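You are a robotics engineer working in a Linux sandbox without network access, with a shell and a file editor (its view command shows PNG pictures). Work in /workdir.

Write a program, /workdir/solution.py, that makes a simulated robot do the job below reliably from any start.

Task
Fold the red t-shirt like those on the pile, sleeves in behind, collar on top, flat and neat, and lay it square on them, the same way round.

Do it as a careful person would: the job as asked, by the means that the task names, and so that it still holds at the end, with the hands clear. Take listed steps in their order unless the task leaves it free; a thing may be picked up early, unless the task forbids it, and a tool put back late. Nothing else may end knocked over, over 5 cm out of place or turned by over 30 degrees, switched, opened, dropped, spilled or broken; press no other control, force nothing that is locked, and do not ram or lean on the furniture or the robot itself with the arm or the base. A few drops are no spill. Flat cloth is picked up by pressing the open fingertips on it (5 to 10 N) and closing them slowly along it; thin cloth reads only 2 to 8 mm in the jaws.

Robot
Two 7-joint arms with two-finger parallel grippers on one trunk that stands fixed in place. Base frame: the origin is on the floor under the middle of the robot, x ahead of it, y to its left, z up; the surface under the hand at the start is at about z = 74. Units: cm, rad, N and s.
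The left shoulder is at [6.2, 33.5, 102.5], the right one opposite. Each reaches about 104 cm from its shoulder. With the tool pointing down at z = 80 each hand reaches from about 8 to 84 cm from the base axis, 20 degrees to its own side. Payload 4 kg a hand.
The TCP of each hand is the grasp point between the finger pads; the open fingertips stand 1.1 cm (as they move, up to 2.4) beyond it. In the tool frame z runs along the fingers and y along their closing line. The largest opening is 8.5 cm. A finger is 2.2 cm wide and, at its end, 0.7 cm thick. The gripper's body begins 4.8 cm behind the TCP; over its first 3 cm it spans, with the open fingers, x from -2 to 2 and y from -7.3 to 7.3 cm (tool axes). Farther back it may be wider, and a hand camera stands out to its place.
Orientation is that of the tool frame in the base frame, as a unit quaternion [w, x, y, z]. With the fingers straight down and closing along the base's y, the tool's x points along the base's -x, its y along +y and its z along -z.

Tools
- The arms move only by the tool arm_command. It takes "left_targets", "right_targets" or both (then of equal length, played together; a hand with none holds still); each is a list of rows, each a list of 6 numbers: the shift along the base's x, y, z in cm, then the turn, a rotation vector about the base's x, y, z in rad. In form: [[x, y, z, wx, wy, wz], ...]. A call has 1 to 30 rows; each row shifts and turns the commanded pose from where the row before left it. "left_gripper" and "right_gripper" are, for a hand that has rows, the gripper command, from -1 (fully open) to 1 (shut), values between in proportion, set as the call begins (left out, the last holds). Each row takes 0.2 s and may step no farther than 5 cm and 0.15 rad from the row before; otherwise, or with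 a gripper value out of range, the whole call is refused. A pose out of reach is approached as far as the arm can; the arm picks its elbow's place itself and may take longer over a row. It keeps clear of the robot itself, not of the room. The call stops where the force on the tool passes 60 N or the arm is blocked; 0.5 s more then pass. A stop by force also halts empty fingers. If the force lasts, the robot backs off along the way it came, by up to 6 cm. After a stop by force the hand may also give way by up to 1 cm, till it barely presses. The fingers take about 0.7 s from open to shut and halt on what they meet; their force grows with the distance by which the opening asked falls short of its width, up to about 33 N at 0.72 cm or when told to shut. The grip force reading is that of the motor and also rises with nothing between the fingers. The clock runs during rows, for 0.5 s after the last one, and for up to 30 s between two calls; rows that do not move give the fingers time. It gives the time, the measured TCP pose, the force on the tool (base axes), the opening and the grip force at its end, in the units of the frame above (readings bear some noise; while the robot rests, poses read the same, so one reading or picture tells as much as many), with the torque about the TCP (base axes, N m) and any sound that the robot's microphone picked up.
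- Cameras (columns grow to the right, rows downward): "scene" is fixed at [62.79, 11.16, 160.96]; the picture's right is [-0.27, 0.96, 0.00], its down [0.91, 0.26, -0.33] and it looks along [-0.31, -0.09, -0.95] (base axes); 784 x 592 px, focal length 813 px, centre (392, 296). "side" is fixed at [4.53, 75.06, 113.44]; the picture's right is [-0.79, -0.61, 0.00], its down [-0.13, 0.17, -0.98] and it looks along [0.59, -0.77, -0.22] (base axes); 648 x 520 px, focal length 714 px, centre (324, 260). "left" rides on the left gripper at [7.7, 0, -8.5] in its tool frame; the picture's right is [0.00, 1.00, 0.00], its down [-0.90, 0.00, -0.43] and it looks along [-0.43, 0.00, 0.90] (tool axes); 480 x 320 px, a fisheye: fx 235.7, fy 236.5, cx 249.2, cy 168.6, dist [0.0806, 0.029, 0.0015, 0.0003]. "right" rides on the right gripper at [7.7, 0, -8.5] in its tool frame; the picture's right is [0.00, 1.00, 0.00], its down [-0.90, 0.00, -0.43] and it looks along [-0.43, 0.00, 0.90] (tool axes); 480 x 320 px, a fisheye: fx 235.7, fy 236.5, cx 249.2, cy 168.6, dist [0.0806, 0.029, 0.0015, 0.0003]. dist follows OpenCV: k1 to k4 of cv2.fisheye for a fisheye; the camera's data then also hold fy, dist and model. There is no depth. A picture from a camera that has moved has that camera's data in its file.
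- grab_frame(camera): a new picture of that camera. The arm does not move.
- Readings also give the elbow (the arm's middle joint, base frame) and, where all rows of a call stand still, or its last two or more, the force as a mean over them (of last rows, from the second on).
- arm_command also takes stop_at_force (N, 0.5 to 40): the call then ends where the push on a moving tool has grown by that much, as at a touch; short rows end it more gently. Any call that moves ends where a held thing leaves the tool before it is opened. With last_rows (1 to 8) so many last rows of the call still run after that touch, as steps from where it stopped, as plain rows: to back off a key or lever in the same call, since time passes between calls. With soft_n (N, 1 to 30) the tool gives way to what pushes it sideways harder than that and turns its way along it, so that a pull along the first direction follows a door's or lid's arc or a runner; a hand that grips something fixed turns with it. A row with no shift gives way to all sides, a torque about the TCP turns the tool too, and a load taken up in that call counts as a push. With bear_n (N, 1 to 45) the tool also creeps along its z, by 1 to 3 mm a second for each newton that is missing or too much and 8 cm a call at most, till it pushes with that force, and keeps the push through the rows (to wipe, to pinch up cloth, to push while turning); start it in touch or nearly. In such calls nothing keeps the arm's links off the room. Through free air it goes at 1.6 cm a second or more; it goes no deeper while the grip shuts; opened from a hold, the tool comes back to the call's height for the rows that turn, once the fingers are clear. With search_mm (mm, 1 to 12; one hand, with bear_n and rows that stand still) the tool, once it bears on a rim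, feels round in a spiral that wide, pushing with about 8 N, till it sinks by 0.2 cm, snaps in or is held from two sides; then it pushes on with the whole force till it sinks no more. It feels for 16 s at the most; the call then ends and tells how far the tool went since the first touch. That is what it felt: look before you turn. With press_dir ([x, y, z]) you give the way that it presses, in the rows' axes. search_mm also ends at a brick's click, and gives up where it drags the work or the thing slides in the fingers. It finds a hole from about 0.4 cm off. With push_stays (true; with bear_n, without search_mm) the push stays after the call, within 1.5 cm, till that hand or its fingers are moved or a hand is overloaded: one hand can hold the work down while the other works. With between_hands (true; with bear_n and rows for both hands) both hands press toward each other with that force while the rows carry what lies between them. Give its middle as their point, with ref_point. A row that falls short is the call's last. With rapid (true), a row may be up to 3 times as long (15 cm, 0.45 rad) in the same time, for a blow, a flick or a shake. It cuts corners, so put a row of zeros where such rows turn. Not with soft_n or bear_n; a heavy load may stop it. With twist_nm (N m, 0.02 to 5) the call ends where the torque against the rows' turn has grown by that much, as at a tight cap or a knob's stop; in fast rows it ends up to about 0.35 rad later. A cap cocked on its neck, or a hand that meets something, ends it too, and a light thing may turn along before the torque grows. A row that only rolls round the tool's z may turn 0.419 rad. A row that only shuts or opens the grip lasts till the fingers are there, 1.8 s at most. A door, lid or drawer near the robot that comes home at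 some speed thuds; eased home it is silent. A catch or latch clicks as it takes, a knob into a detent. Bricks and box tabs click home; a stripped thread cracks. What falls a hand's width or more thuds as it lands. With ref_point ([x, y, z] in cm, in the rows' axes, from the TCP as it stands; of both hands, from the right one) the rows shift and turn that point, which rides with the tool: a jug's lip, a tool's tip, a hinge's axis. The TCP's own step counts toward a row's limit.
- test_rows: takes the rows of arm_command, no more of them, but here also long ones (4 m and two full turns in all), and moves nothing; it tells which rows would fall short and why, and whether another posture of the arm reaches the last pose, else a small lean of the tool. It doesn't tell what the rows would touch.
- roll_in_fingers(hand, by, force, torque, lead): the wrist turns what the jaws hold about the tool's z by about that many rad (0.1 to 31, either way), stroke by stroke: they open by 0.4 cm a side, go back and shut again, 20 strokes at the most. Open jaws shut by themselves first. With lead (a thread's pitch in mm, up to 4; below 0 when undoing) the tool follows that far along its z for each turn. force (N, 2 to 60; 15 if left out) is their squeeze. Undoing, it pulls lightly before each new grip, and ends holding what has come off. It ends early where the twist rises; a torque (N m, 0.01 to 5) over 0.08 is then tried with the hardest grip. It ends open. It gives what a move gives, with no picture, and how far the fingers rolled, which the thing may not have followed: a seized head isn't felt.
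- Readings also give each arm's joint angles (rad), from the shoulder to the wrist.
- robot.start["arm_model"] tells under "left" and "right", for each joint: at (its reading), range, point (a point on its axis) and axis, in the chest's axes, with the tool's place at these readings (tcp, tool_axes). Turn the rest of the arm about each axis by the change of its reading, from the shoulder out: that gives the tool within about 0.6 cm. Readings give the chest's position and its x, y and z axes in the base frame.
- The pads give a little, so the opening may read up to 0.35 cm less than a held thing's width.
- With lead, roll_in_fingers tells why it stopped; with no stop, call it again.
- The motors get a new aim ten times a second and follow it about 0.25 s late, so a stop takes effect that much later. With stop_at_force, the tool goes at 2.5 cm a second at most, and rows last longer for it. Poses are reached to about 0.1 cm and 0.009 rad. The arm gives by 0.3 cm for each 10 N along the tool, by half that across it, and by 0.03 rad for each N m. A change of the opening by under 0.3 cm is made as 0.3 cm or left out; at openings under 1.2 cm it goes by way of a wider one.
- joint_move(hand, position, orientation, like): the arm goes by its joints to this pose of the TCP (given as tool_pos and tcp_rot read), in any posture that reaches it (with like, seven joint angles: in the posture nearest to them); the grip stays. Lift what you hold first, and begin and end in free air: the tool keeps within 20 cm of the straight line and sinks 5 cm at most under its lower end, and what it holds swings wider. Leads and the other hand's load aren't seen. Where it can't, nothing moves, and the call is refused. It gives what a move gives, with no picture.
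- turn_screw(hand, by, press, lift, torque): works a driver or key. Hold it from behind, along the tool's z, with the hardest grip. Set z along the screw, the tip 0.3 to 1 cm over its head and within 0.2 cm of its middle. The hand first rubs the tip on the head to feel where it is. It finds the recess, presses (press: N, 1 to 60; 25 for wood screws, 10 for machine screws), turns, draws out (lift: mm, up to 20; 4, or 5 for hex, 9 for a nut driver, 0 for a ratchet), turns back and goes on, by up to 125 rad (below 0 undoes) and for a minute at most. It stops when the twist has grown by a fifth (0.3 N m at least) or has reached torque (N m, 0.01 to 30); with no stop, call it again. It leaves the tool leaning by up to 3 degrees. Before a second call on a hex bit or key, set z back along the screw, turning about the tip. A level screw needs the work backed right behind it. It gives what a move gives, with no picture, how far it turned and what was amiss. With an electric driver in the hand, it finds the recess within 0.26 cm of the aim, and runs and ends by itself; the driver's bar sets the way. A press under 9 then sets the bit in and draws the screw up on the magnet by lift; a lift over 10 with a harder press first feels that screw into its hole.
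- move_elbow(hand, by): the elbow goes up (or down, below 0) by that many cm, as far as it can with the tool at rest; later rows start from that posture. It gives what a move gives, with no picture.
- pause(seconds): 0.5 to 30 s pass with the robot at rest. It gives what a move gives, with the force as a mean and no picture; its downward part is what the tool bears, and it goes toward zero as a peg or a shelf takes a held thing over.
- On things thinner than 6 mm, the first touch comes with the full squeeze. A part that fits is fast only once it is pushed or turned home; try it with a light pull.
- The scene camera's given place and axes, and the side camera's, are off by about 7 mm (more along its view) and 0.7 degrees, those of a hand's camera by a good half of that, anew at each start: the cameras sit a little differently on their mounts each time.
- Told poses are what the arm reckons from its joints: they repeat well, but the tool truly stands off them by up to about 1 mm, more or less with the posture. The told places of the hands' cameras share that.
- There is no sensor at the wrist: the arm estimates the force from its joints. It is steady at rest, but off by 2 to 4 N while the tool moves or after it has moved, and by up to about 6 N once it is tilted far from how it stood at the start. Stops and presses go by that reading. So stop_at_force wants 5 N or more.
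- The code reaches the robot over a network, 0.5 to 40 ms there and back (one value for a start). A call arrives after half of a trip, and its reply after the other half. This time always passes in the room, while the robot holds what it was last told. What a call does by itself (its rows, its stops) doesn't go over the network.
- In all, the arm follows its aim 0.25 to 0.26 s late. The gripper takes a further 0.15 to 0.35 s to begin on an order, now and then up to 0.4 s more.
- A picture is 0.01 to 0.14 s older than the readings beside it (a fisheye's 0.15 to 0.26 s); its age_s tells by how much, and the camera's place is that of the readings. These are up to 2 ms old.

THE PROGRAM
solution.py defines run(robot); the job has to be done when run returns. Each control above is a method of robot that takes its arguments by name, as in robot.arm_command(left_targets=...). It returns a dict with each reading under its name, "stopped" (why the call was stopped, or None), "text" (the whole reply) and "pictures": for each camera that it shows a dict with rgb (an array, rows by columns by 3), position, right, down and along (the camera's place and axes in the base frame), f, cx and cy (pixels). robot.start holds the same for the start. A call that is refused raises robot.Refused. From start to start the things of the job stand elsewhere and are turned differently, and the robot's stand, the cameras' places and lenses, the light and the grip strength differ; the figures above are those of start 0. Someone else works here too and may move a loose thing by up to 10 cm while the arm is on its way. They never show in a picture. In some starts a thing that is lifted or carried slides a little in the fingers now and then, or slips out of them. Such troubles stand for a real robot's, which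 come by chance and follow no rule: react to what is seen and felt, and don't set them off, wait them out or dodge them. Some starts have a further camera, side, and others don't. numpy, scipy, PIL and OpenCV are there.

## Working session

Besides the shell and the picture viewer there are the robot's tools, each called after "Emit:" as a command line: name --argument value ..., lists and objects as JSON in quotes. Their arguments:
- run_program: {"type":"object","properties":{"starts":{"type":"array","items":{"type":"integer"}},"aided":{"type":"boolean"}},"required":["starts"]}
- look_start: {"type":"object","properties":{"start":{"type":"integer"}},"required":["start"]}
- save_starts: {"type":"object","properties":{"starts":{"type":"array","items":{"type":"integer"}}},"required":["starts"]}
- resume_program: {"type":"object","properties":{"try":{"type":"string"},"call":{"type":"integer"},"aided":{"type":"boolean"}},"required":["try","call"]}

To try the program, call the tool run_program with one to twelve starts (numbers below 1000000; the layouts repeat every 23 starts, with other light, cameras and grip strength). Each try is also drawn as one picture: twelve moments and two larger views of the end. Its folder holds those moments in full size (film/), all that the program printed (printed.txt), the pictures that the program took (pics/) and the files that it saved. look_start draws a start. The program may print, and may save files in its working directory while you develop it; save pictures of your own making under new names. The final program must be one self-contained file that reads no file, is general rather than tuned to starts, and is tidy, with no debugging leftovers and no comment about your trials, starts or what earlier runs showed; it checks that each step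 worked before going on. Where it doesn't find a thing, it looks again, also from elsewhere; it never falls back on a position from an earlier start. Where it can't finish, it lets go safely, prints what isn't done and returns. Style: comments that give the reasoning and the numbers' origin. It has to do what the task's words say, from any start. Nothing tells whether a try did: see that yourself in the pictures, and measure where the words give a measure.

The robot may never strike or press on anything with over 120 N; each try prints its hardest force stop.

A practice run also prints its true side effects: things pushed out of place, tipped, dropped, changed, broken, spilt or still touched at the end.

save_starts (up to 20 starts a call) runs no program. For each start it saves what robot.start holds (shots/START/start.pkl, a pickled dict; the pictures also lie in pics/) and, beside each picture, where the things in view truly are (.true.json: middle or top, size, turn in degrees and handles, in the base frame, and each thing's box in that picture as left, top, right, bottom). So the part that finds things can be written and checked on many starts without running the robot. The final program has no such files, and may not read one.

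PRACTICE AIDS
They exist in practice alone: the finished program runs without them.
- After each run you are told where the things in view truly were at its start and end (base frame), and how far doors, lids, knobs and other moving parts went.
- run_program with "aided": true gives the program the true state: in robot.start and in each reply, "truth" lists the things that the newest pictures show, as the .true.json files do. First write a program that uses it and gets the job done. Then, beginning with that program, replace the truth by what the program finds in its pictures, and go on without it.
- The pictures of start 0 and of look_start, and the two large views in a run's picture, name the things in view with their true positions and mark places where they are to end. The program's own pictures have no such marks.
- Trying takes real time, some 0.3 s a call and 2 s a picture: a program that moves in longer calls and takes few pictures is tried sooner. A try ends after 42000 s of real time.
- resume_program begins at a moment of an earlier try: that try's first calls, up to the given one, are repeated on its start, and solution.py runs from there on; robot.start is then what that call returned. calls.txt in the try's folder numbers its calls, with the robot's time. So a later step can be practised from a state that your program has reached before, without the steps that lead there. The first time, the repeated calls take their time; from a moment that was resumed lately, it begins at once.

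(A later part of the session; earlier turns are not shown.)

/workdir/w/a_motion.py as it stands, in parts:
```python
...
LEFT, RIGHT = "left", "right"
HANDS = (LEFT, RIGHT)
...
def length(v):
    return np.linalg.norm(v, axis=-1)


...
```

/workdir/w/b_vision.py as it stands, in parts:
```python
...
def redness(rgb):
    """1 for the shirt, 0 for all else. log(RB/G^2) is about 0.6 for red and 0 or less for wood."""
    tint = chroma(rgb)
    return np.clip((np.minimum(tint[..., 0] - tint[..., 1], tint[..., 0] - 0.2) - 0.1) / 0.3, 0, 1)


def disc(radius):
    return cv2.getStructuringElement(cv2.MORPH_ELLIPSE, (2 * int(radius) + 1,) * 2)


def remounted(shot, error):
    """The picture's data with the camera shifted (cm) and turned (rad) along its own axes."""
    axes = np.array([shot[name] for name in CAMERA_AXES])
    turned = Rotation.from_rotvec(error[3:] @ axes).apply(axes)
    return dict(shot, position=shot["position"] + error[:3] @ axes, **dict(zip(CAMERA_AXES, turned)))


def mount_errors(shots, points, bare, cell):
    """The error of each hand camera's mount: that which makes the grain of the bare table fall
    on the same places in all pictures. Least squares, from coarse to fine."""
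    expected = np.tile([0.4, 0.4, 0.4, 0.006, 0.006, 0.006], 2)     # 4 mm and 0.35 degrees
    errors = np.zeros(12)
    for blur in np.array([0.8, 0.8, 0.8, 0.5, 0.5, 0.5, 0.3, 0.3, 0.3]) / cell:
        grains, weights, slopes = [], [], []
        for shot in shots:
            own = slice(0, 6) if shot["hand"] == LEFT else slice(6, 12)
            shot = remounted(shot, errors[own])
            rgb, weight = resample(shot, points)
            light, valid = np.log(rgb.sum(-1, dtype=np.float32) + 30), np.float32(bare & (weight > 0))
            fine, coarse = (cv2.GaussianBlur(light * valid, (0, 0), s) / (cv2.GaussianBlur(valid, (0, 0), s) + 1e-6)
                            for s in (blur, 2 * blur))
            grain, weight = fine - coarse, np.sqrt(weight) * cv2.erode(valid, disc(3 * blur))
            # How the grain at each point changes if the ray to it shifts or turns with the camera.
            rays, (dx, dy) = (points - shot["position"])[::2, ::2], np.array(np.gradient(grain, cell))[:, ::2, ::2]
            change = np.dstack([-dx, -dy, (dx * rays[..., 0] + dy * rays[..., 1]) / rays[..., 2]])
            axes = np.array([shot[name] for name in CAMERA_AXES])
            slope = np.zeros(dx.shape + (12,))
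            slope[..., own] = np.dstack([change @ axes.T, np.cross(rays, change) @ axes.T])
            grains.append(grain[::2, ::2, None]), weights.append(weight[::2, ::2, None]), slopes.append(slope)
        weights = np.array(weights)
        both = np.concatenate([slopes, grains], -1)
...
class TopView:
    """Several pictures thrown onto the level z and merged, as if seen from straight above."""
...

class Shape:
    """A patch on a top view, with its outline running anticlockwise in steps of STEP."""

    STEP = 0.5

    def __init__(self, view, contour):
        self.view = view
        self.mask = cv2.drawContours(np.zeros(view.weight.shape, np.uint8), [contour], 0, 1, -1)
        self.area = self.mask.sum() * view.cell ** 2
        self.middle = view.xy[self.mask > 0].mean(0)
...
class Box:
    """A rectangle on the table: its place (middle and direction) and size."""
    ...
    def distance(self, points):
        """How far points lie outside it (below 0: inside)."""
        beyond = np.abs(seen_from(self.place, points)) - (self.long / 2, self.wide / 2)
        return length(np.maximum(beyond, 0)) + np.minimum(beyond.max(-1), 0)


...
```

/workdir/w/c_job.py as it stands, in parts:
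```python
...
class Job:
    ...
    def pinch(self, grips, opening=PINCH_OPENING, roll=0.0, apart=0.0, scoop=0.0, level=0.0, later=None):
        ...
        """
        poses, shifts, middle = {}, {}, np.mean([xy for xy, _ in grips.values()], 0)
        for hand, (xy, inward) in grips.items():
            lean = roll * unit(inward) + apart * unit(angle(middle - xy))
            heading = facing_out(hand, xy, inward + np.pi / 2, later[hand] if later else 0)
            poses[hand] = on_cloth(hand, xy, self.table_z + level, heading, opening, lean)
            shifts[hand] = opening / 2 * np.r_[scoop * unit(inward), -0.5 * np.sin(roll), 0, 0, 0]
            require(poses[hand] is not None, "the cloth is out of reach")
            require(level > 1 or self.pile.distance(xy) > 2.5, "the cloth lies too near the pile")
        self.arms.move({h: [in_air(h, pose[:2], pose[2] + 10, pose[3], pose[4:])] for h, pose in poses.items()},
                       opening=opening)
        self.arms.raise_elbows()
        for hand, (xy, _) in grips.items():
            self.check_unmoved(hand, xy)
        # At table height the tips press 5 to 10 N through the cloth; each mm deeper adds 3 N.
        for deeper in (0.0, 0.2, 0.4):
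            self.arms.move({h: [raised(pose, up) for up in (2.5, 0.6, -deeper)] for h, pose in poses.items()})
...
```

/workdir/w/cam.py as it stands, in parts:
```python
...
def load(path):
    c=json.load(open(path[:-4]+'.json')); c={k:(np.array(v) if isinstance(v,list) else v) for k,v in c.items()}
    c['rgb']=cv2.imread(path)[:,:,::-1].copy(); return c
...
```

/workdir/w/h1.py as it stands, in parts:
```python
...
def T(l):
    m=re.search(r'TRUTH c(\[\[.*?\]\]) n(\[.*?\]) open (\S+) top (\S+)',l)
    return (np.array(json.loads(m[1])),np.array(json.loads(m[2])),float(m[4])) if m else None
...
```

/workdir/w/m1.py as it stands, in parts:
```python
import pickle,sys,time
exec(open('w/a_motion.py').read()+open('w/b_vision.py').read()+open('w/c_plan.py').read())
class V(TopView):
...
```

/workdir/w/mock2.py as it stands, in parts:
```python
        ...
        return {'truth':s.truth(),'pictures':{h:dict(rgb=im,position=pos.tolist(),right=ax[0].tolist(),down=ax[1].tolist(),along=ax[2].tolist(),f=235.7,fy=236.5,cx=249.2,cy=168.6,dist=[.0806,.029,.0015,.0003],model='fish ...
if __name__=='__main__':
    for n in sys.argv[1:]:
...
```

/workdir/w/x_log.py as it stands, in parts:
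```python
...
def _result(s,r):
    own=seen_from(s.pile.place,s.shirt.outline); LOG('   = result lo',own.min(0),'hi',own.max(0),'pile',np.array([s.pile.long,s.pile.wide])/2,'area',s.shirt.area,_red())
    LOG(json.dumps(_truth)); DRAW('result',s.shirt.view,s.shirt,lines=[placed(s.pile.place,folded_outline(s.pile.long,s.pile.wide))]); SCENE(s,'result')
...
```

```bash
cd /workdir; ls runs/022_start231/pics | wc -l; ls runs/022_start231/pics | tail -12; cat w/p4.py | head -50; grep -E "^mount|^pile|^height" runs/022_start231/log.txt; tail -12 runs/022_start231/calls.txt | cut -c1-200; cat runs/022_start231/pics/$(ls runs/022_start231/pics | grep right.json | tail -1)
```

```text
400
467_right.json
467_right.png
469_right.json
469_right.png
471_right.json
471_right.png
473_right.json
473_right.png
474_scene.json
474_scene.png
475_side.json
475_side.png
import pickle,time,sys
for f in ('a_motion','b_vision','c_plan','c_job'): exec(open(f'/workdir/w/{f}.py').read())
ims=[]
FLAT=mirrored([(21.5,0),(21.5,15.3),(-3.3,15.3),(-2.6,19.8),(-11,24.2),(-17.3,13),(-20.3,6.4),(-21.5,5.3),(-19.9,0)])
for a in sys.argv[1:]:
    k,*ps=a.split(':'); d=pickle.load(open(f'/workdir/w/scenes/{k}.pkl','rb'))
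    im=np.full((480,640,3),255,np.uint8); px=lambda p:np.int32(np.c_[320-3*np.atleast_2d(p)[:,1],440-3*np.atleast_2d(p)[:,0]])
    cv2.polylines(im,[px(np.array(d['hull'],float))],1,(0,100,200),1); cv2.fillPoly(im,[px(placed(d['pile'],folded_outline(22.9,18.9)))],(150,150,0))
    for h,c in (('left',(255,0,0)),('right',(0,160,0))):
        for r in (2,33,70.8,80.6,89.6): cv2.circle(im,tuple(px(SHOULDER[h][:2])[0].tolist()),int(3*r),c,1)
    for p in ps: cv2.polylines(im,[px(placed(np.array(eval(p),float),FLAT))],1,(0,0,255),1)
    cv2.putText(im,k,(5,20),0,.7,(0,0,0),2); ims.append(im)
while len(ims)%3: ims.append(ims[0]*0)
cv2.imwrite('/workdir/w/s.png',np.vstack([np.hstack(ims[i:i+3]) for i in range(0,len(ims),3)]))
height 73.99 [50, 14]
height 77.74 [67.53, -8.3]
mount [0.25, -0.01, -0.35, 0.23, 0.24, -0.04] [-0.55, 0.43, -0.23, -0.36, -0.11, 0.09]
pile [66.79, -7.97, 0.27] 21.63 17.84 misfit 0.16 err [-0.08, 0.15] 0.71
pile [66.71, -8.02, 0.28] 21.63 17.92 misfit 0.16 err [-0.16, 0.13] 0.79
pile [66.75, -7.95, 0.29] 21.71 17.81 misfit 0.17 err [-0.1, 0.19] 1.57
pile [66.71, -7.98, 0.28] 21.66 17.9 misfit 0.15 err [-0.18, 0.06] 0.98
pile [66.72, -7.94, 0.27] 21.58 17.93 misfit 0.18 err [-0.16, 0.11] 0.72
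pile [66.73, -7.89, 0.27] 21.61 17.87 misfit 0.16 err [-0.13, 0.15] 0.72
pile [66.76, -8.03, 0.29] 21.62 17.82 misfit 0.16 err [-0.09, 0.2] -0.11
431 677.5 s grab_frame
432 682.0 s arm_command
433 682.0 s grab_frame
434 683.2 s arm_command
435 683.2 s grab_frame
436 683.4 s grab_frame
437 683.4 s grab_frame
438 684.8 s arm_command
439 685.9 s arm_command
440 689.1 s arm_command
441 689.9 s arm_command
442 691.3 s arm_command
{"position": [62.91, -10.77, 120.06], "right": [-0.8327, -0.5451, -0.098], "down": [-0.5515, 0.8, 0.2364], "along": [-0.0505, 0.251, -0.9667], "f": 235.7, "cx": 249.2, "cy": 168.6, "fy": 236.5, "dist": [0.0806, 0.029, 0.0015, 0.0003], "model": "fisheye", "age_s": 0.202}
```

```bash
cd /workdir; cat > w/st1.py <<'E'
import sys,re,json,glob,time
for f in ('a_motion','b_vision'): exec(open(f'/workdir/w/{f}.py').read())
def results(d):
    L=open(d+'/log.txt').read().split('\n')
    mount=[json.loads(x) for x in re.findall(r'\[.*?\]',[l for l in L if l.startswith('mount')][0])]
    mount={h:np.array(m)/[1,1,1,57,57,57] for h,m in zip(HANDS,mount)}
    top=float([l for l in L if l.startswith('height')][1].split()[1])
    calls=[l.split() for l in open(d+'/calls.txt') if l[0].isdigit()]
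    pics={int(f.split('/')[-1].split('_')[0]):f for f in glob.glob(d+'/pics/*.json') if 'left' in f or 'right' in f}
    for i,l in enumerate(L):
        if '= result' in l:
            j=max(k for k in range(i) if L[k].startswith('## check_result'))
            t0=float(L[j].split()[3]); pile=json.loads(re.findall(r'\[.*?\]',[x for x in L[:j] if x.startswith('pile')][-1])[0])
            ns=[int(c[0]) for c in calls if float(c[1])>t0+0.1 and int(c[0]) in pics][:4]
            shots=[]
            for n in ns:
                s={k:np.array(v) if isinstance(v,list) else v for k,v in json.load(open(pics[n])).items()}
                s['rgb']=cv2.imread(pics[n][:-4]+'png')[...,::-1]; s['hand']=LEFT if 'left' in pics[n] else RIGHT
                shots.append(remounted(s,mount[s['hand']]))
            yield shots,np.array(pile),top,float(re.search(r'top (\S+)',l)[1])
def heights(shots,centre,levels,fine=0.2,coarse=1.0,win=1.5):
    costs=[]
    for z in levels:
        view=TopView(shots,centre,16,z)
        light=[np.log(rgb.sum(-1,dtype=np.float32)+30) for rgb,_ in view.layers]
        grain=np.array([cv2.GaussianBlur(l,(0,0),fine/0.2)-cv2.GaussianBlur(l,(0,0),coarse/0.2) for l in light])
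        w=np.array([w>0 for _,w in view.layers]); mean=(grain*w).sum(0)/(w.sum(0)+1e-9)
        dev=((grain-mean)**2*w).sum(0); tot=(grain**2*w).sum(0)
        costs.append(cv2.GaussianBlur(np.float32(dev/(cv2.GaussianBlur(np.float32(tot),(0,0),2)+1e-6)),(0,0),win/0.2))
    return view,levels[np.argmin(costs,0)]
if __name__=='__main__':
    ims=[]
    for d in sys.argv[1:]:
        for shots,pile,top,true in results(d):
            if len(shots)<4: print(d,'few',len(shots)); continue
            t=time.time(); view,H=heights(shots,pile[:2],top+np.arange(0,9,0.2))
            inner=Box(pile,21.7,18).distance(view.xy)<-2.5
            print(d,true,'max %.1f p95 %.1f med %.1f p5 %.1f'%(H[inner].max(),*np.percentile(H[inner],[95,50,5])),'t %.1f'%(time.time()-t))
            im=cv2.applyColorMap(np.uint8(np.clip((H-79)/5,0,1)*255),cv2.COLORMAP_JET); im[Box(pile,21.7,18).distance(view.xy)>0]=0
            im=cv2.resize(np.ascontiguousarray(im[::-1,::-1]),(260,260)); cv2.putText(im,d[5:]+' %.1f'%true,(3,14),0,.45,(255,255,255),1); ims.append(im)
    while len(ims)%6: ims.append(0*ims[0])
    cv2.imwrite('/tmp/r1.png',np.vstack([np.hstack(ims[i:i+6]) for i in range(0,len(ims),6)]))
E
python3 w/st1.py runs/022_start* runs/020_start71 runs/020_start79 runs/019_start59 runs/019_start65 runs/019_start47
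```

```text
runs/022_start230 81.2 max 86.5 p95 86.5 med 77.7 p5 77.7 t 1.6
runs/022_start231 82.8 max 86.5 p95 77.9 med 77.7 p5 77.7 t 1.5
runs/022_start231 few 3
runs/022_start233 81.4 max 86.6 p95 77.8 med 77.8 p5 77.8 t 1.5
runs/022_start235 81.8 max 86.6 p95 86.6 med 86.6 p5 82.6 t 1.6
runs/022_start237 82.1 max 86.6 p95 86.6 med 77.8 p5 77.8 t 1.6
runs/022_start238 82.0 max 86.5 p95 78.1 med 77.7 p5 77.7 t 1.5
runs/022_start240 82.1 max 86.6 p95 86.6 med 77.8 p5 77.8 t 1.5
runs/022_start242 81.5 max 86.6 p95 78.8 med 78.0 p5 77.8 t 1.5
runs/022_start243 81.9 max 86.6 p95 78.2 med 77.8 p5 77.8 t 1.5
runs/022_start245 82.0 max 86.5 p95 77.9 med 77.7 p5 77.7 t 1.5
runs/022_start249 81.5 max 86.5 p95 86.1 med 77.9 p5 77.7 t 1.2
runs/022_start250 81.9 max 86.6 p95 78.0 med 77.8 p5 77.8 t 1.5
runs/020_start71 83.0 max 86.5 p95 86.5 med 78.5 p5 77.7 t 1.5
runs/020_start79 81.6 max 86.4 p95 78.4 med 77.6 p5 77.6 t 1.5
runs/019_start59 83.0 max 86.5 p95 77.7 med 77.7 p5 77.7 t 1.4
runs/019_start65 84.9 max 78.1 p95 77.9 med 77.9 p5 77.9 t 1.5
runs/019_start47 85.1 max 86.6 p95 78.0 med 78.0 p5 77.8 t 1.5
```

View /tmp/r1.png

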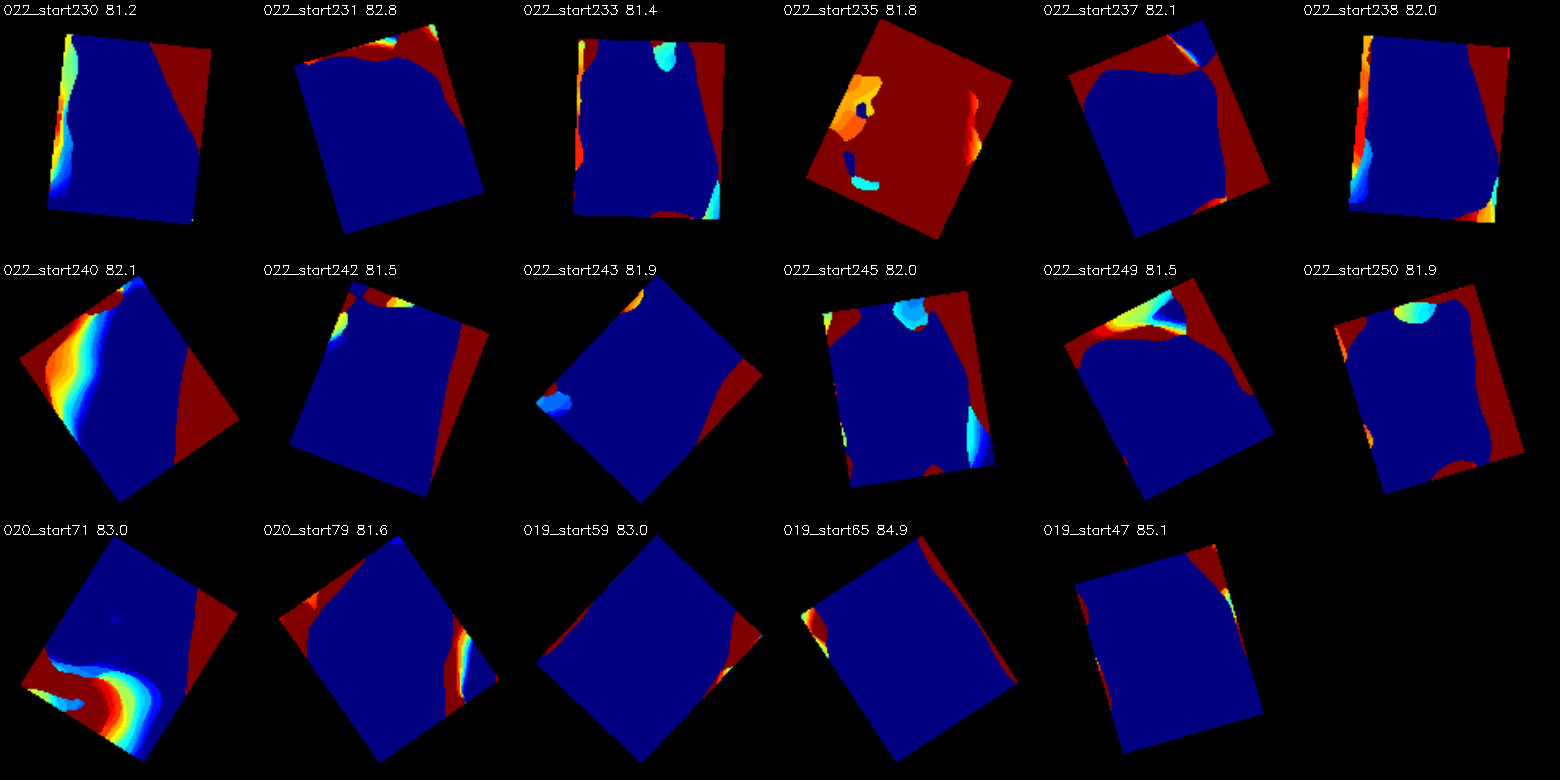

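```bash
cd /workdir; python3 - <<'E'
s=open('w/st1.py').read()
s=s.replace("""ns=[int(c[0]) for c in calls if float(c[1])>t0+0.1 and int(c[0]) in pics][:4]""","""ns=groups.pop(0) if groups else []""")
s=s.replace("""    for i,l in enumerate(L):
        if '= result'""","""    every=sorted(glob.glob(d+'/pics/*.json'),key=lambda f:int(f.split('/')[-1].split('_')[0])); kinds=''.join('h' if 'left' in f or 'right' in f else 's' for f in every)
    groups=[[int(f.split('/')[-1].split('_')[0]) for f in every[m.start()+1:m.start()+5]] for m in re.finditer('(?=shhhhs)',kinds)]
    groups=[g for g in groups if all(116<json.load(open(pics[n]))['position'][2]<122.5 for n in g)]
    for i,l in enumerate(L):
        if '= result'""")
open('w/st1.py','w').write(s)
E
python3 w/st1.py runs/022_start* runs/020_start71 runs/020_start79 runs/019_start59 runs/019_start65 runs/019_start47
```

```text
runs/022_start230 81.2 max 80.7 p95 80.5 med 79.9 p5 78.9 t 1.4
runs/022_start231 82.8 max 82.5 p95 82.3 med 81.3 p5 78.7 t 1.6
runs/022_start231 82.1 max 81.5 p95 81.5 med 80.7 p5 79.9 t 1.5
runs/022_start233 81.4 max 81.0 p95 80.4 med 79.6 p5 78.8 t 1.4
runs/022_start235 81.8 max 86.2 p95 80.6 med 80.2 p5 78.8 t 1.2
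runs/022_start237 82.1 max 80.6 p95 80.4 med 79.8 p5 78.6 t 1.3
runs/022_start238 82.0 max 81.7 p95 81.5 med 80.9 p5 80.1 t 1.7
runs/022_start240 82.1 max 86.6 p95 81.6 med 80.2 p5 77.8 t 1.1
runs/022_start242 81.5 max 80.8 p95 80.6 med 80.2 p5 79.2 t 1.4
runs/022_start243 81.9 max 81.6 p95 81.4 med 80.8 p5 80.2 t 1.4
runs/022_start245 82.0 max 81.7 p95 81.7 med 80.9 p5 79.3 t 1.3
runs/022_start249 81.5 max 80.9 p95 80.7 med 79.9 p5 78.3 t 1.3
runs/022_start250 81.9 max 81.8 p95 81.8 med 80.6 p5 79.4 t 1.1
runs/020_start71 83.0 max 82.9 p95 82.9 med 81.1 p5 79.3 t 1.2
runs/020_start79 81.6 max 81.4 p95 80.2 med 79.4 p5 77.8 t 1.3
runs/019_start59 83.0 max 82.3 p95 81.7 med 79.9 p5 78.5 t 1.3
runs/019_start65 84.9 max 83.9 p95 83.5 med 80.9 p5 78.9 t 1.3
runs/019_start47 85.1 max 84.6 p95 84.2 med 80.6 p5 78.6 t 1.2
```

View /tmp/r1.png

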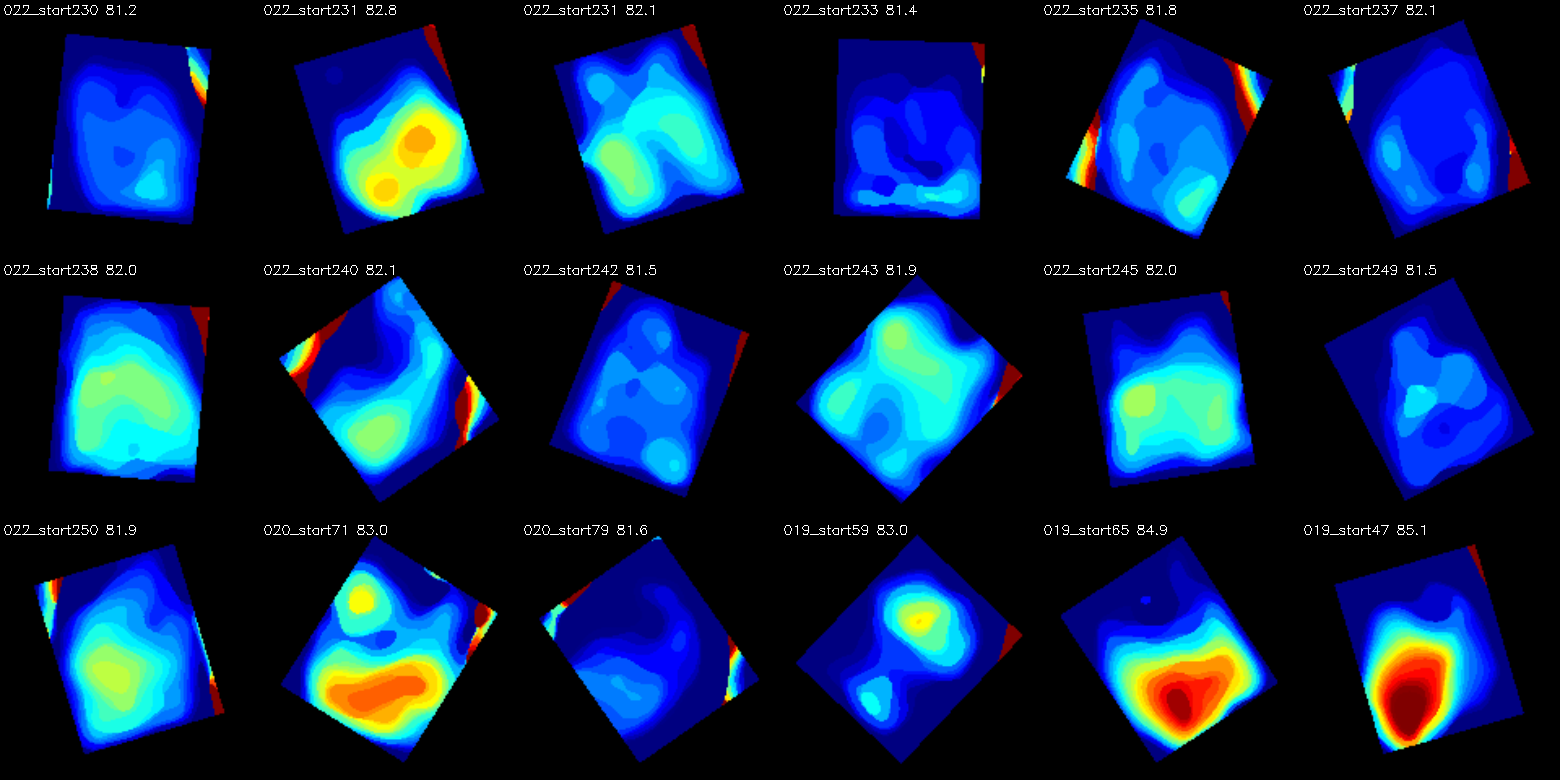

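```bash
cd /workdir; cp w/c_job.py w/old10_c_job.py; cp w/b_vision.py w/old10_b_vision.py; python3 - <<'E'
s=open('w/b_vision.py').read()
s=s.replace('''def mount_errors(shots, points, bare, cell):''','''def grain_of(rgb, valid, blur):
    """The fine pattern of light and dark in the valid part of a picture; `blur` is its size in cells."""
    light, valid = np.log(rgb.sum(-1, dtype=np.float32) + 30), np.float32(valid)
    fine, coarse = (cv2.GaussianBlur(light * valid, (0, 0), s) / (cv2.GaussianBlur(valid, (0, 0), s) + 1e-6)
                    for s in (blur, 2 * blur))
    return fine - coarse


def mount_errors(shots, points, bare, cell):''')
s=s.replace('''            light, valid = np.log(rgb.sum(-1, dtype=np.float32) + 30), np.float32(bare & (weight > 0))
            fine, coarse = (cv2.GaussianBlur(light * valid, (0, 0), s) / (cv2.GaussianBlur(valid, (0, 0), s) + 1e-6)
                            for s in (blur, 2 * blur))
            grain, weight = fine - coarse, np.sqrt(weight) * cv2.erode(valid, disc(3 * blur))
''','''            valid = np.float32(bare & (weight > 0))
            grain, weight = grain_of(rgb, valid, blur), np.sqrt(weight) * cv2.erode(valid, disc(3 * blur))
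''')
s=s.replace('''class Shape:
''','''def relief(shots, centre, levels):
    """The red cloth's height round a point, and where each height lies. It is the level at which
    the cloth's grain falls on the same places in all pictures, within a window of 1.5 cm."""
    agreement = []
    for z in levels:
        view = TopView(shots, centre, 16, z)
        valid = [cv2.erode(np.uint8((redness(rgb) > 0.5) & (weight > 0)), disc(0.6 / view.cell)) for rgb, weight in view.layers]
        grains = np.array([own * grain_of(rgb, own, 0.25 / view.cell) for (rgb, _), own in zip(view.layers, valid)])
        common, own = (cv2.GaussianBlur(image, (0, 0), 1.5 / view.cell) for image in (grains.sum(0) ** 2, (grains ** 2).sum(0)))
        agreement.append(common / (own + 1e-9))
    return levels[np.argmax(agreement, 0)], view.xy


class Shape:
''')
open('w/b_vision.py','w').write(s)
s=open('w/st1.py').read()
s=s.replace("view,H=heights(shots,pile[:2],top+np.arange(0,9,0.2))","H,xy=relief(shots,pile[:2],top+np.arange(0,9,0.2))").replace("distance(view.xy)","distance(xy)")
s=s.replace("print(d,true,","print(d,true,'pile',top,'p99 %.1f'%(np.percentile(H[inner],99)-top),")
open('w/st1.py','w').write(s)
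E
python3 w/st1.py runs/022_start* runs/020_start71 runs/020_start79 runs/019_start59 runs/019_start65 runs/019_start47 runs/021_start{97,98,104,105,134} runs/020_start{70,73,78,83,85,91}
```

```text
runs/022_start230 81.2 pile 77.73 p99 3.0 max 80.9 p95 80.7 med 80.1 p5 78.9 t 1.4
runs/022_start231 82.8 pile 77.74 p99 4.8 max 82.5 p95 82.3 med 80.9 p5 78.5 t 1.5
runs/022_start231 82.1 pile 77.74 p99 4.0 max 81.7 p95 81.5 med 80.7 p5 79.9 t 1.4
runs/022_start233 81.4 pile 77.81 p99 3.2 max 81.2 p95 80.2 med 79.6 p5 78.4 t 1.1
runs/022_start235 81.8 pile 77.76 p99 3.4 max 81.4 p95 80.8 med 80.2 p5 78.8 t 1.2
runs/022_start237 82.1 pile 77.76 p99 3.0 max 81.6 p95 80.6 med 79.8 p5 78.6 t 1.4
runs/022_start238 82.0 pile 77.7 p99 4.0 max 81.7 p95 81.5 med 81.1 p5 80.1 t 1.6
runs/022_start240 82.1 pile 77.78 p99 3.8 max 81.6 p95 81.6 med 80.4 p5 78.0 t 1.7
runs/022_start242 81.5 pile 77.76 p99 3.2 max 81.2 p95 80.8 med 80.0 p5 78.6 t 1.8
runs/022_start243 81.9 pile 77.77 p99 4.0 max 81.8 p95 81.4 med 80.8 p5 80.2 t 1.4
runs/022_start245 82.0 pile 77.67 p99 4.0 max 81.7 p95 81.7 med 80.9 p5 78.7 t 1.5
runs/022_start249 81.5 pile 77.72 p99 3.0 max 80.7 p95 80.5 med 79.9 p5 78.3 t 2.1
runs/022_start250 81.9 pile 77.81 p99 3.8 max 81.6 p95 81.6 med 80.6 p5 79.2 t 2.2
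runs/020_start71 83.0 pile 77.71 p99 5.2 max 82.9 p95 82.7 med 81.3 p5 79.3 t 1.6
runs/020_start79 81.6 pile 77.64 p99 2.8 max 80.8 p95 80.2 med 79.2 p5 78.6 t 1.6
runs/019_start59 83.0 pile 77.72 p99 4.0 max 81.7 p95 81.3 med 79.7 p5 78.9 t 1.6
runs/019_start65 84.9 pile 77.86 p99 5.6 max 83.7 p95 83.3 med 80.9 p5 78.7 t 1.6
runs/019_start47 85.1 pile 77.77 p99 7.0 max 85.0 p95 84.2 med 80.8 p5 79.4 t 1.9
runs/021_start97 81.7 pile 77.71 p99 3.2 max 80.9 p95 80.7 med 80.3 p5 78.7 t 1.8
runs/021_start98 81.8 pile 77.71 p99 3.6 max 81.7 p95 81.1 med 80.5 p5 79.7 t 2.1
runs/021_start104 82.2 pile 77.81 p99 2.6 max 80.6 p95 80.4 med 79.8 p5 79.0 t 1.7
runs/021_start105 81.6 pile 77.78 p99 3.4 max 81.2 p95 81.2 med 80.6 p5 79.6 t 1.5
runs/021_start134 81.6 pile 77.8 p99 3.2 max 81.2 p95 80.6 med 80.0 p5 79.4 t 1.4
runs/020_start70 81.8 pile 77.73 p99 5.0 max 82.9 p95 82.5 med 81.7 p5 78.7 t 1.6
runs/020_start73 81.9 pile 77.8 p99 3.0 max 81.2 p95 80.6 med 80.4 p5 78.8 t 1.4
runs/020_start78 81.8 pile 77.91 p99 3.6 max 81.5 p95 81.3 med 80.5 p5 79.5 t 1.6
runs/020_start83 82.2 pile 77.77 p99 3.2 max 81.0 p95 80.8 med 80.2 p5 79.6 t 1.7
runs/020_start85 81.9 pile 77.74 p99 3.8 max 81.7 p95 81.3 med 80.7 p5 79.5 t 1.9
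runs/020_start91 81.6 pile 77.9 p99 3.6 max 81.7 p95 81.4 med 80.7 p5 80.1 t 1.7
```

View /tmp/r1.png

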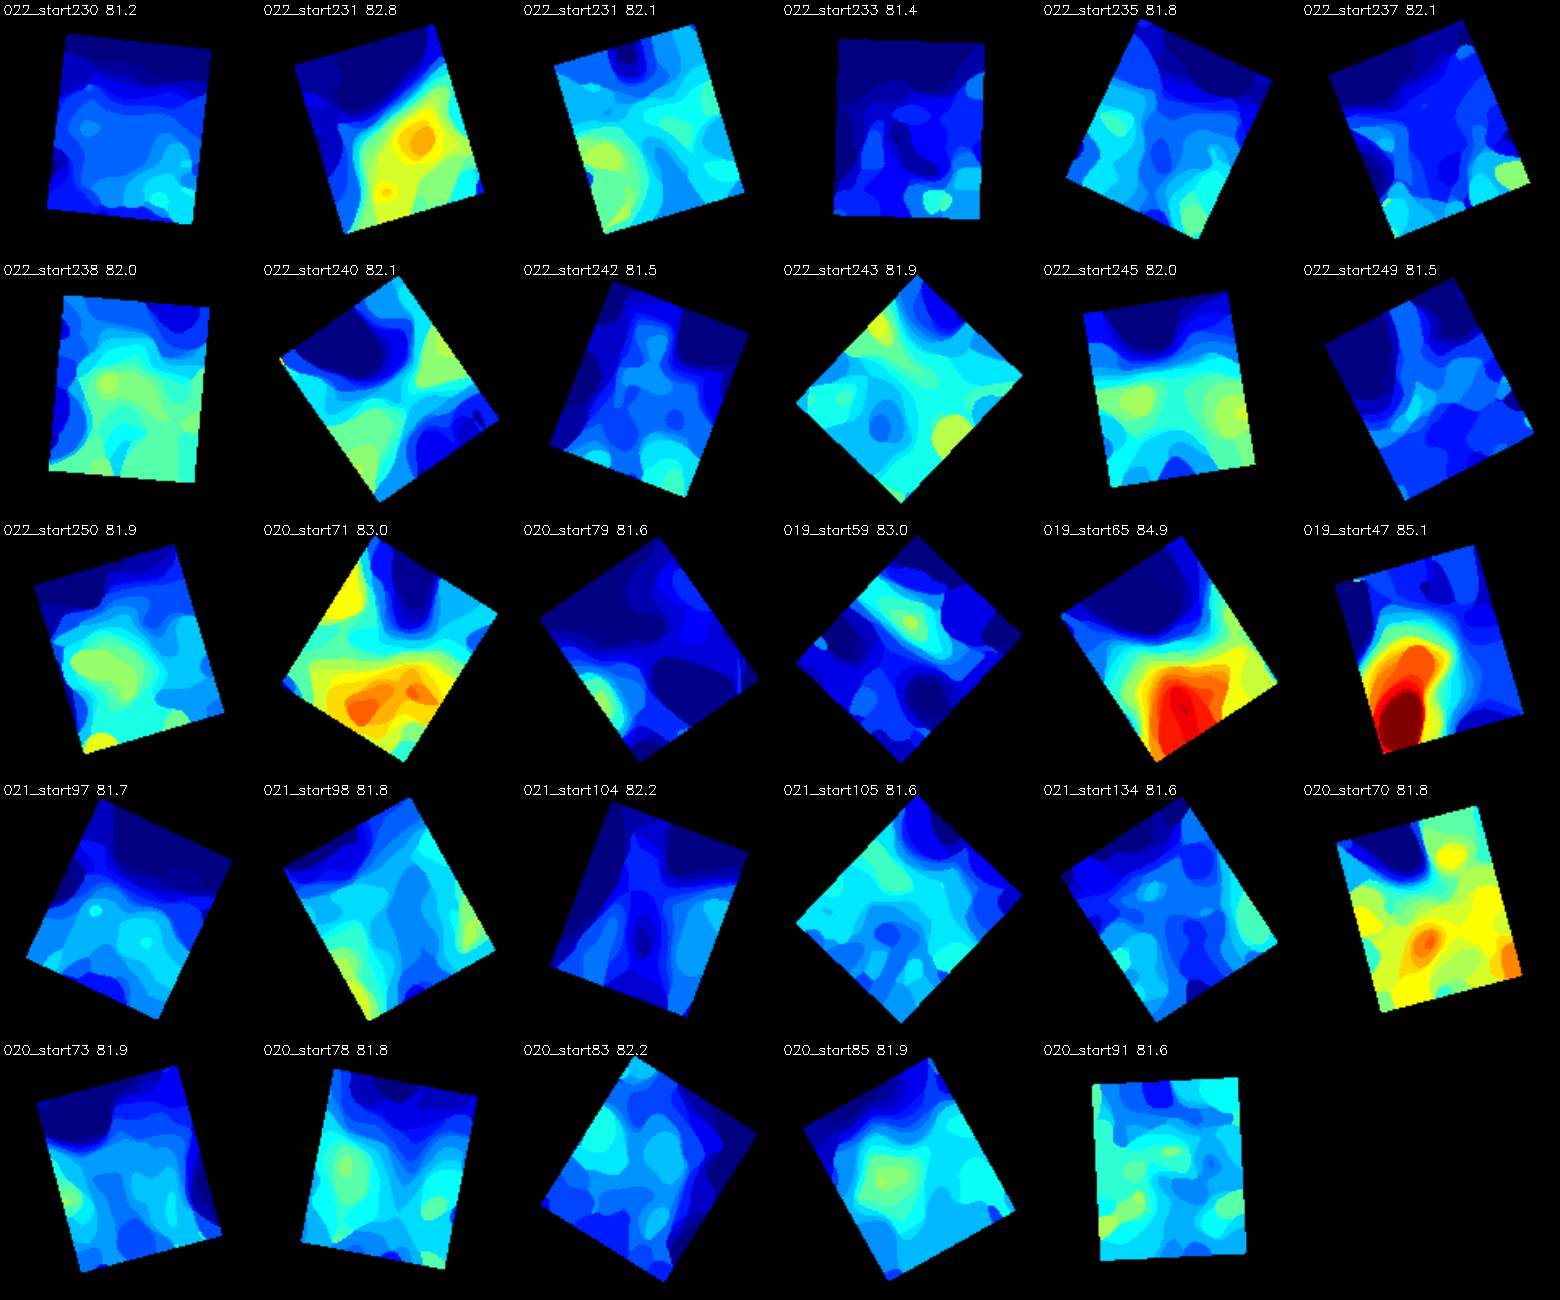

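```bash
cd /workdir; grep -E "^mount|^pile|^height|= result|^## check_res" runs/020_start70/log.txt | cut -c1-200; cat > w/st2.py <<'E'
exec(open('/workdir/w/st1.py').read().split("if __name__")[0])
# the table's level by the same pictures
for d in sys.argv[1:]:
    for shots,pile,top,true in results(d):
        if len(shots)<4: continue
        levels=74+np.arange(-2,2.1,0.1); sc=[]
        for z in levels:
            view=TopView(shots,pile[:2],24,z); ring=Box(pile,21.7,18).distance(view.xy)>4
            g=np.array([(ring&(w>0))*grain_of(rgb,ring&(w>0),1.5) for rgb,w in view.layers]); sc.append((g.sum(0)**2).sum()/(g**2).sum())
        H,xy=relief(shots,pile[:2],top+np.arange(0,9,0.2)); inner=Box(pile,21.7,18).distance(xy)<-2.5
        print(d,true,'table %.1f'%levels[np.argmax(sc)],'p99 %.1f'%np.percentile(H[inner],99),[np.round(s['position']).tolist() for s in shots][:4] if '70' in d else '')
E
python3 w/st2.py runs/020_start7[018] runs/022_start2{30,31,38,43,45,50} runs/021_start104 runs/019_start59
```

```text
height 73.99 [48, 12]
height 77.73 [67.28, -8.23]
mount [-0.17, -0.3, 0.02, 0.38, 0.03, -0.16] [0.22, 0.31, 0.46, -0.28, 0.01, 0.74]
pile [66.59, -8.02, 0.28] 21.82 17.83 misfit 0.17 sure 1.79 err [-0.28, 0.16] 1.09
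pile [66.6, -7.83, 0.26] 21.77 17.95 misfit 0.17 sure 1.75 err [-0.22, 0.34] 0.01
pile [66.62, -7.88, 0.26] 21.88 17.99 misfit 0.14 sure 2.05 err [-0.22, 0.29] -0.2
## check_result t 276.5 real 4550
   = result lo [-11.54, -9.9] hi [11.45, 8.96] pile [10.94, 9.0] area 405.32 TRUTH c[[71.7, -1.5, 79.1], [74.1, -9.4, 79.1], [67.0, -6.0, 79.1], [65.8, -9.3, 78.6]] n[76.9, -5.6, 78.3] open 0.29 top 8
pile [66.64, -7.95, 0.28] 21.73 18.03 misfit 0.16 sure 1.78 err [-0.22, 0.22] 1.16
runs/020_start70 81.8 table 72.0 p99 82.7 [[63.0, -14.0, 119.0], [62.0, -9.0, 120.0], [60.0, -7.0, 119.0], [62.0, -10.0, 120.0]]
runs/020_start71 83.0 table 74.1 p99 82.9 
runs/020_start78 81.8 table 72.0 p99 81.5 
runs/022_start230 81.2 table 72.5 p99 80.7 
runs/022_start231 82.8 table 72.4 p99 82.5 
runs/022_start231 82.1 table 74.6 p99 81.7 
runs/022_start238 82.0 table 72.5 p99 81.7 
runs/022_start243 81.9 table 72.0 p99 81.8 
runs/022_start245 82.0 table 75.0 p99 81.7 
runs/022_start250 81.9 table 72.0 p99 81.6 
runs/021_start104 82.2 table 72.2 p99 80.4 
runs/019_start59 83.0 table 74.0 p99 81.7 
```

```bash
cd /workdir; cat > w/st2.py <<'E'
exec(open('/workdir/w/st1.py').read().split("if __name__")[0])
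def relief2(shots, centre, levels, blur=0.25, win=1.5):
    agreement = []
    for z in levels:
        view = TopView(shots, centre, 16, z)
        valid = [cv2.erode(np.uint8((redness(rgb) > 0.5) & (weight > 0)), disc(0.6 / view.cell)) for rgb, weight in view.layers]
        g = np.array([own * grain_of(rgb, own, blur / view.cell) for (rgb, _), own in zip(view.layers, valid)])
        common, own = (cv2.GaussianBlur(image, (0, 0), win / view.cell) for image in ((g[::2]*g[1::2]).sum(0), (g ** 2).sum(0)))
        agreement.append(common / (own + 1e-9))
    return levels[np.argmax(agreement, 0)], view.xy
ims=[]
for d in sys.argv[1:]:
    for shots,pile,top,true in results(d):
        if len(shots)<4: continue
        out=[]
        for f in (relief,relief2):
            H,xy=f(shots,pile[:2],top+np.arange(0,9,0.2)); inner=Box(pile,21.7,18).distance(xy)<-2.5; out.append(np.percentile(H[inner],97))
        print(d,true,'all %.1f pairs %.1f'%tuple(out),'err %.1f %.1f'%(out[0]-true,out[1]-true),'base',[round(length(shots[k]['position']-shots[k+1]['position']),1) for k in (0,2)])
        im=cv2.applyColorMap(np.uint8(np.clip((H-79)/5,0,1)*255),cv2.COLORMAP_JET); im[Box(pile,21.7,18).distance(xy)>0]=0
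        im=cv2.resize(np.ascontiguousarray(im[::-1,::-1]),(200,200)); cv2.putText(im,d[5:]+' %.1f'%true,(3,14),0,.45,(255,255,255),1); ims.append(im)
while len(ims)%6: ims.append(0*ims[0])
cv2.imwrite('/tmp/r1.png',np.vstack([np.hstack(ims[i:i+6]) for i in range(0,len(ims),6)]))
E
python3 w/st2.py runs/022_start* runs/020_start71 runs/020_start79 runs/019_start59 runs/019_start65 runs/019_start47 runs/021_start{97,98,104,105,134} runs/020_start{70,73,78,83,85,91}
```

```text
runs/022_start230 81.2 all 80.7 pairs 80.5 err -0.5 -0.7 base [np.float64(4.8), np.float64(4.8)]
runs/022_start231 82.8 all 82.5 pairs 81.5 err -0.3 -1.3 base [np.float64(4.4), np.float64(4.4)]
runs/022_start231 82.1 all 81.7 pairs 81.3 err -0.4 -0.8 base [np.float64(4.3), np.float64(4.4)]
runs/022_start233 81.4 all 80.4 pairs 81.4 err -1.0 0.0 base [np.float64(4.8), np.float64(4.8)]
runs/022_start235 81.8 all 81.0 pairs 81.0 err -0.8 -0.8 base [np.float64(4.9), np.float64(4.9)]
runs/022_start237 82.1 all 80.6 pairs 80.8 err -1.5 -1.3 base [np.float64(4.8), np.float64(4.9)]
runs/022_start238 82.0 all 81.5 pairs 81.7 err -0.5 -0.3 base [np.float64(4.8), np.float64(4.8)]
runs/022_start240 82.1 all 81.6 pairs 80.4 err -0.5 -1.7 base [np.float64(4.9), np.float64(5.0)]
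runs/022_start242 81.5 all 80.8 pairs 80.6 err -0.7 -0.9 base [np.float64(4.9), np.float64(4.8)]
runs/022_start243 81.9 all 81.4 pairs 81.8 err -0.5 -0.1 base [np.float64(4.8), np.float64(4.9)]
runs/022_start245 82.0 all 81.7 pairs 81.5 err -0.3 -0.5 base [np.float64(4.8), np.float64(5.2)]
runs/022_start249 81.5 all 80.5 pairs 79.7 err -1.0 -1.8 base [np.float64(4.2), np.float64(4.2)]
runs/022_start250 81.9 all 81.6 pairs 80.8 err -0.3 -1.1 base [np.float64(4.9), np.float64(4.8)]
runs/020_start71 83.0 all 82.9 pairs 82.3 err -0.1 -0.7 base [np.float64(4.5), np.float64(4.6)]
runs/020_start79 81.6 all 80.2 pairs 80.2 err -1.4 -1.4 base [np.float64(4.7), np.float64(4.9)]
runs/019_start59 83.0 all 81.3 pairs 81.9 err -1.7 -1.1 base [np.float64(4.8), np.float64(4.7)]
runs/019_start65 84.9 all 83.5 pairs 83.7 err -1.4 -1.2 base [np.float64(4.2), np.float64(4.1)]
runs/019_start47 85.1 all 84.6 pairs 84.2 err -0.5 -0.9 base [np.float64(4.4), np.float64(4.4)]
runs/021_start97 81.7 all 80.7 pairs 80.9 err -1.0 -0.8 base [np.float64(4.8), np.float64(4.7)]
runs/021_start98 81.8 all 81.1 pairs 80.9 err -0.7 -0.9 base [np.float64(4.7), np.float64(4.9)]
runs/021_start104 82.2 all 80.4 pairs 80.8 err -1.8 -1.4 base [np.float64(4.8), np.float64(4.9)]
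runs/021_start105 81.6 all 81.2 pairs 81.2 err -0.4 -0.4 base [np.float64(4.8), np.float64(4.8)]
runs/021_start134 81.6 all 80.6 pairs 79.8 err -1.0 -1.8 base [np.float64(4.3), np.float64(4.3)]
runs/020_start70 81.8 all 82.7 pairs 81.9 err 0.9 0.1 base [np.float64(4.5), np.float64(4.4)]
runs/020_start73 81.9 all 80.8 pairs 80.4 err -1.1 -1.5 base [np.float64(4.8), np.float64(4.8)]
runs/020_start78 81.8 all 81.3 pairs 81.5 err -0.5 -0.3 base [np.float64(4.7), np.float64(4.8)]
runs/020_start83 82.2 all 80.8 pairs 80.8 err -1.4 -1.4 base [np.float64(4.7), np.float64(4.7)]
runs/020_start85 81.9 all 81.5 pairs 81.3 err -0.4 -0.6 base [np.float64(4.8), np.float64(4.9)]
runs/020_start91 81.6 all 81.5 pairs 81.3 err -0.1 -0.3 base [np.float64(4.3), np.float64(4.2)]
```

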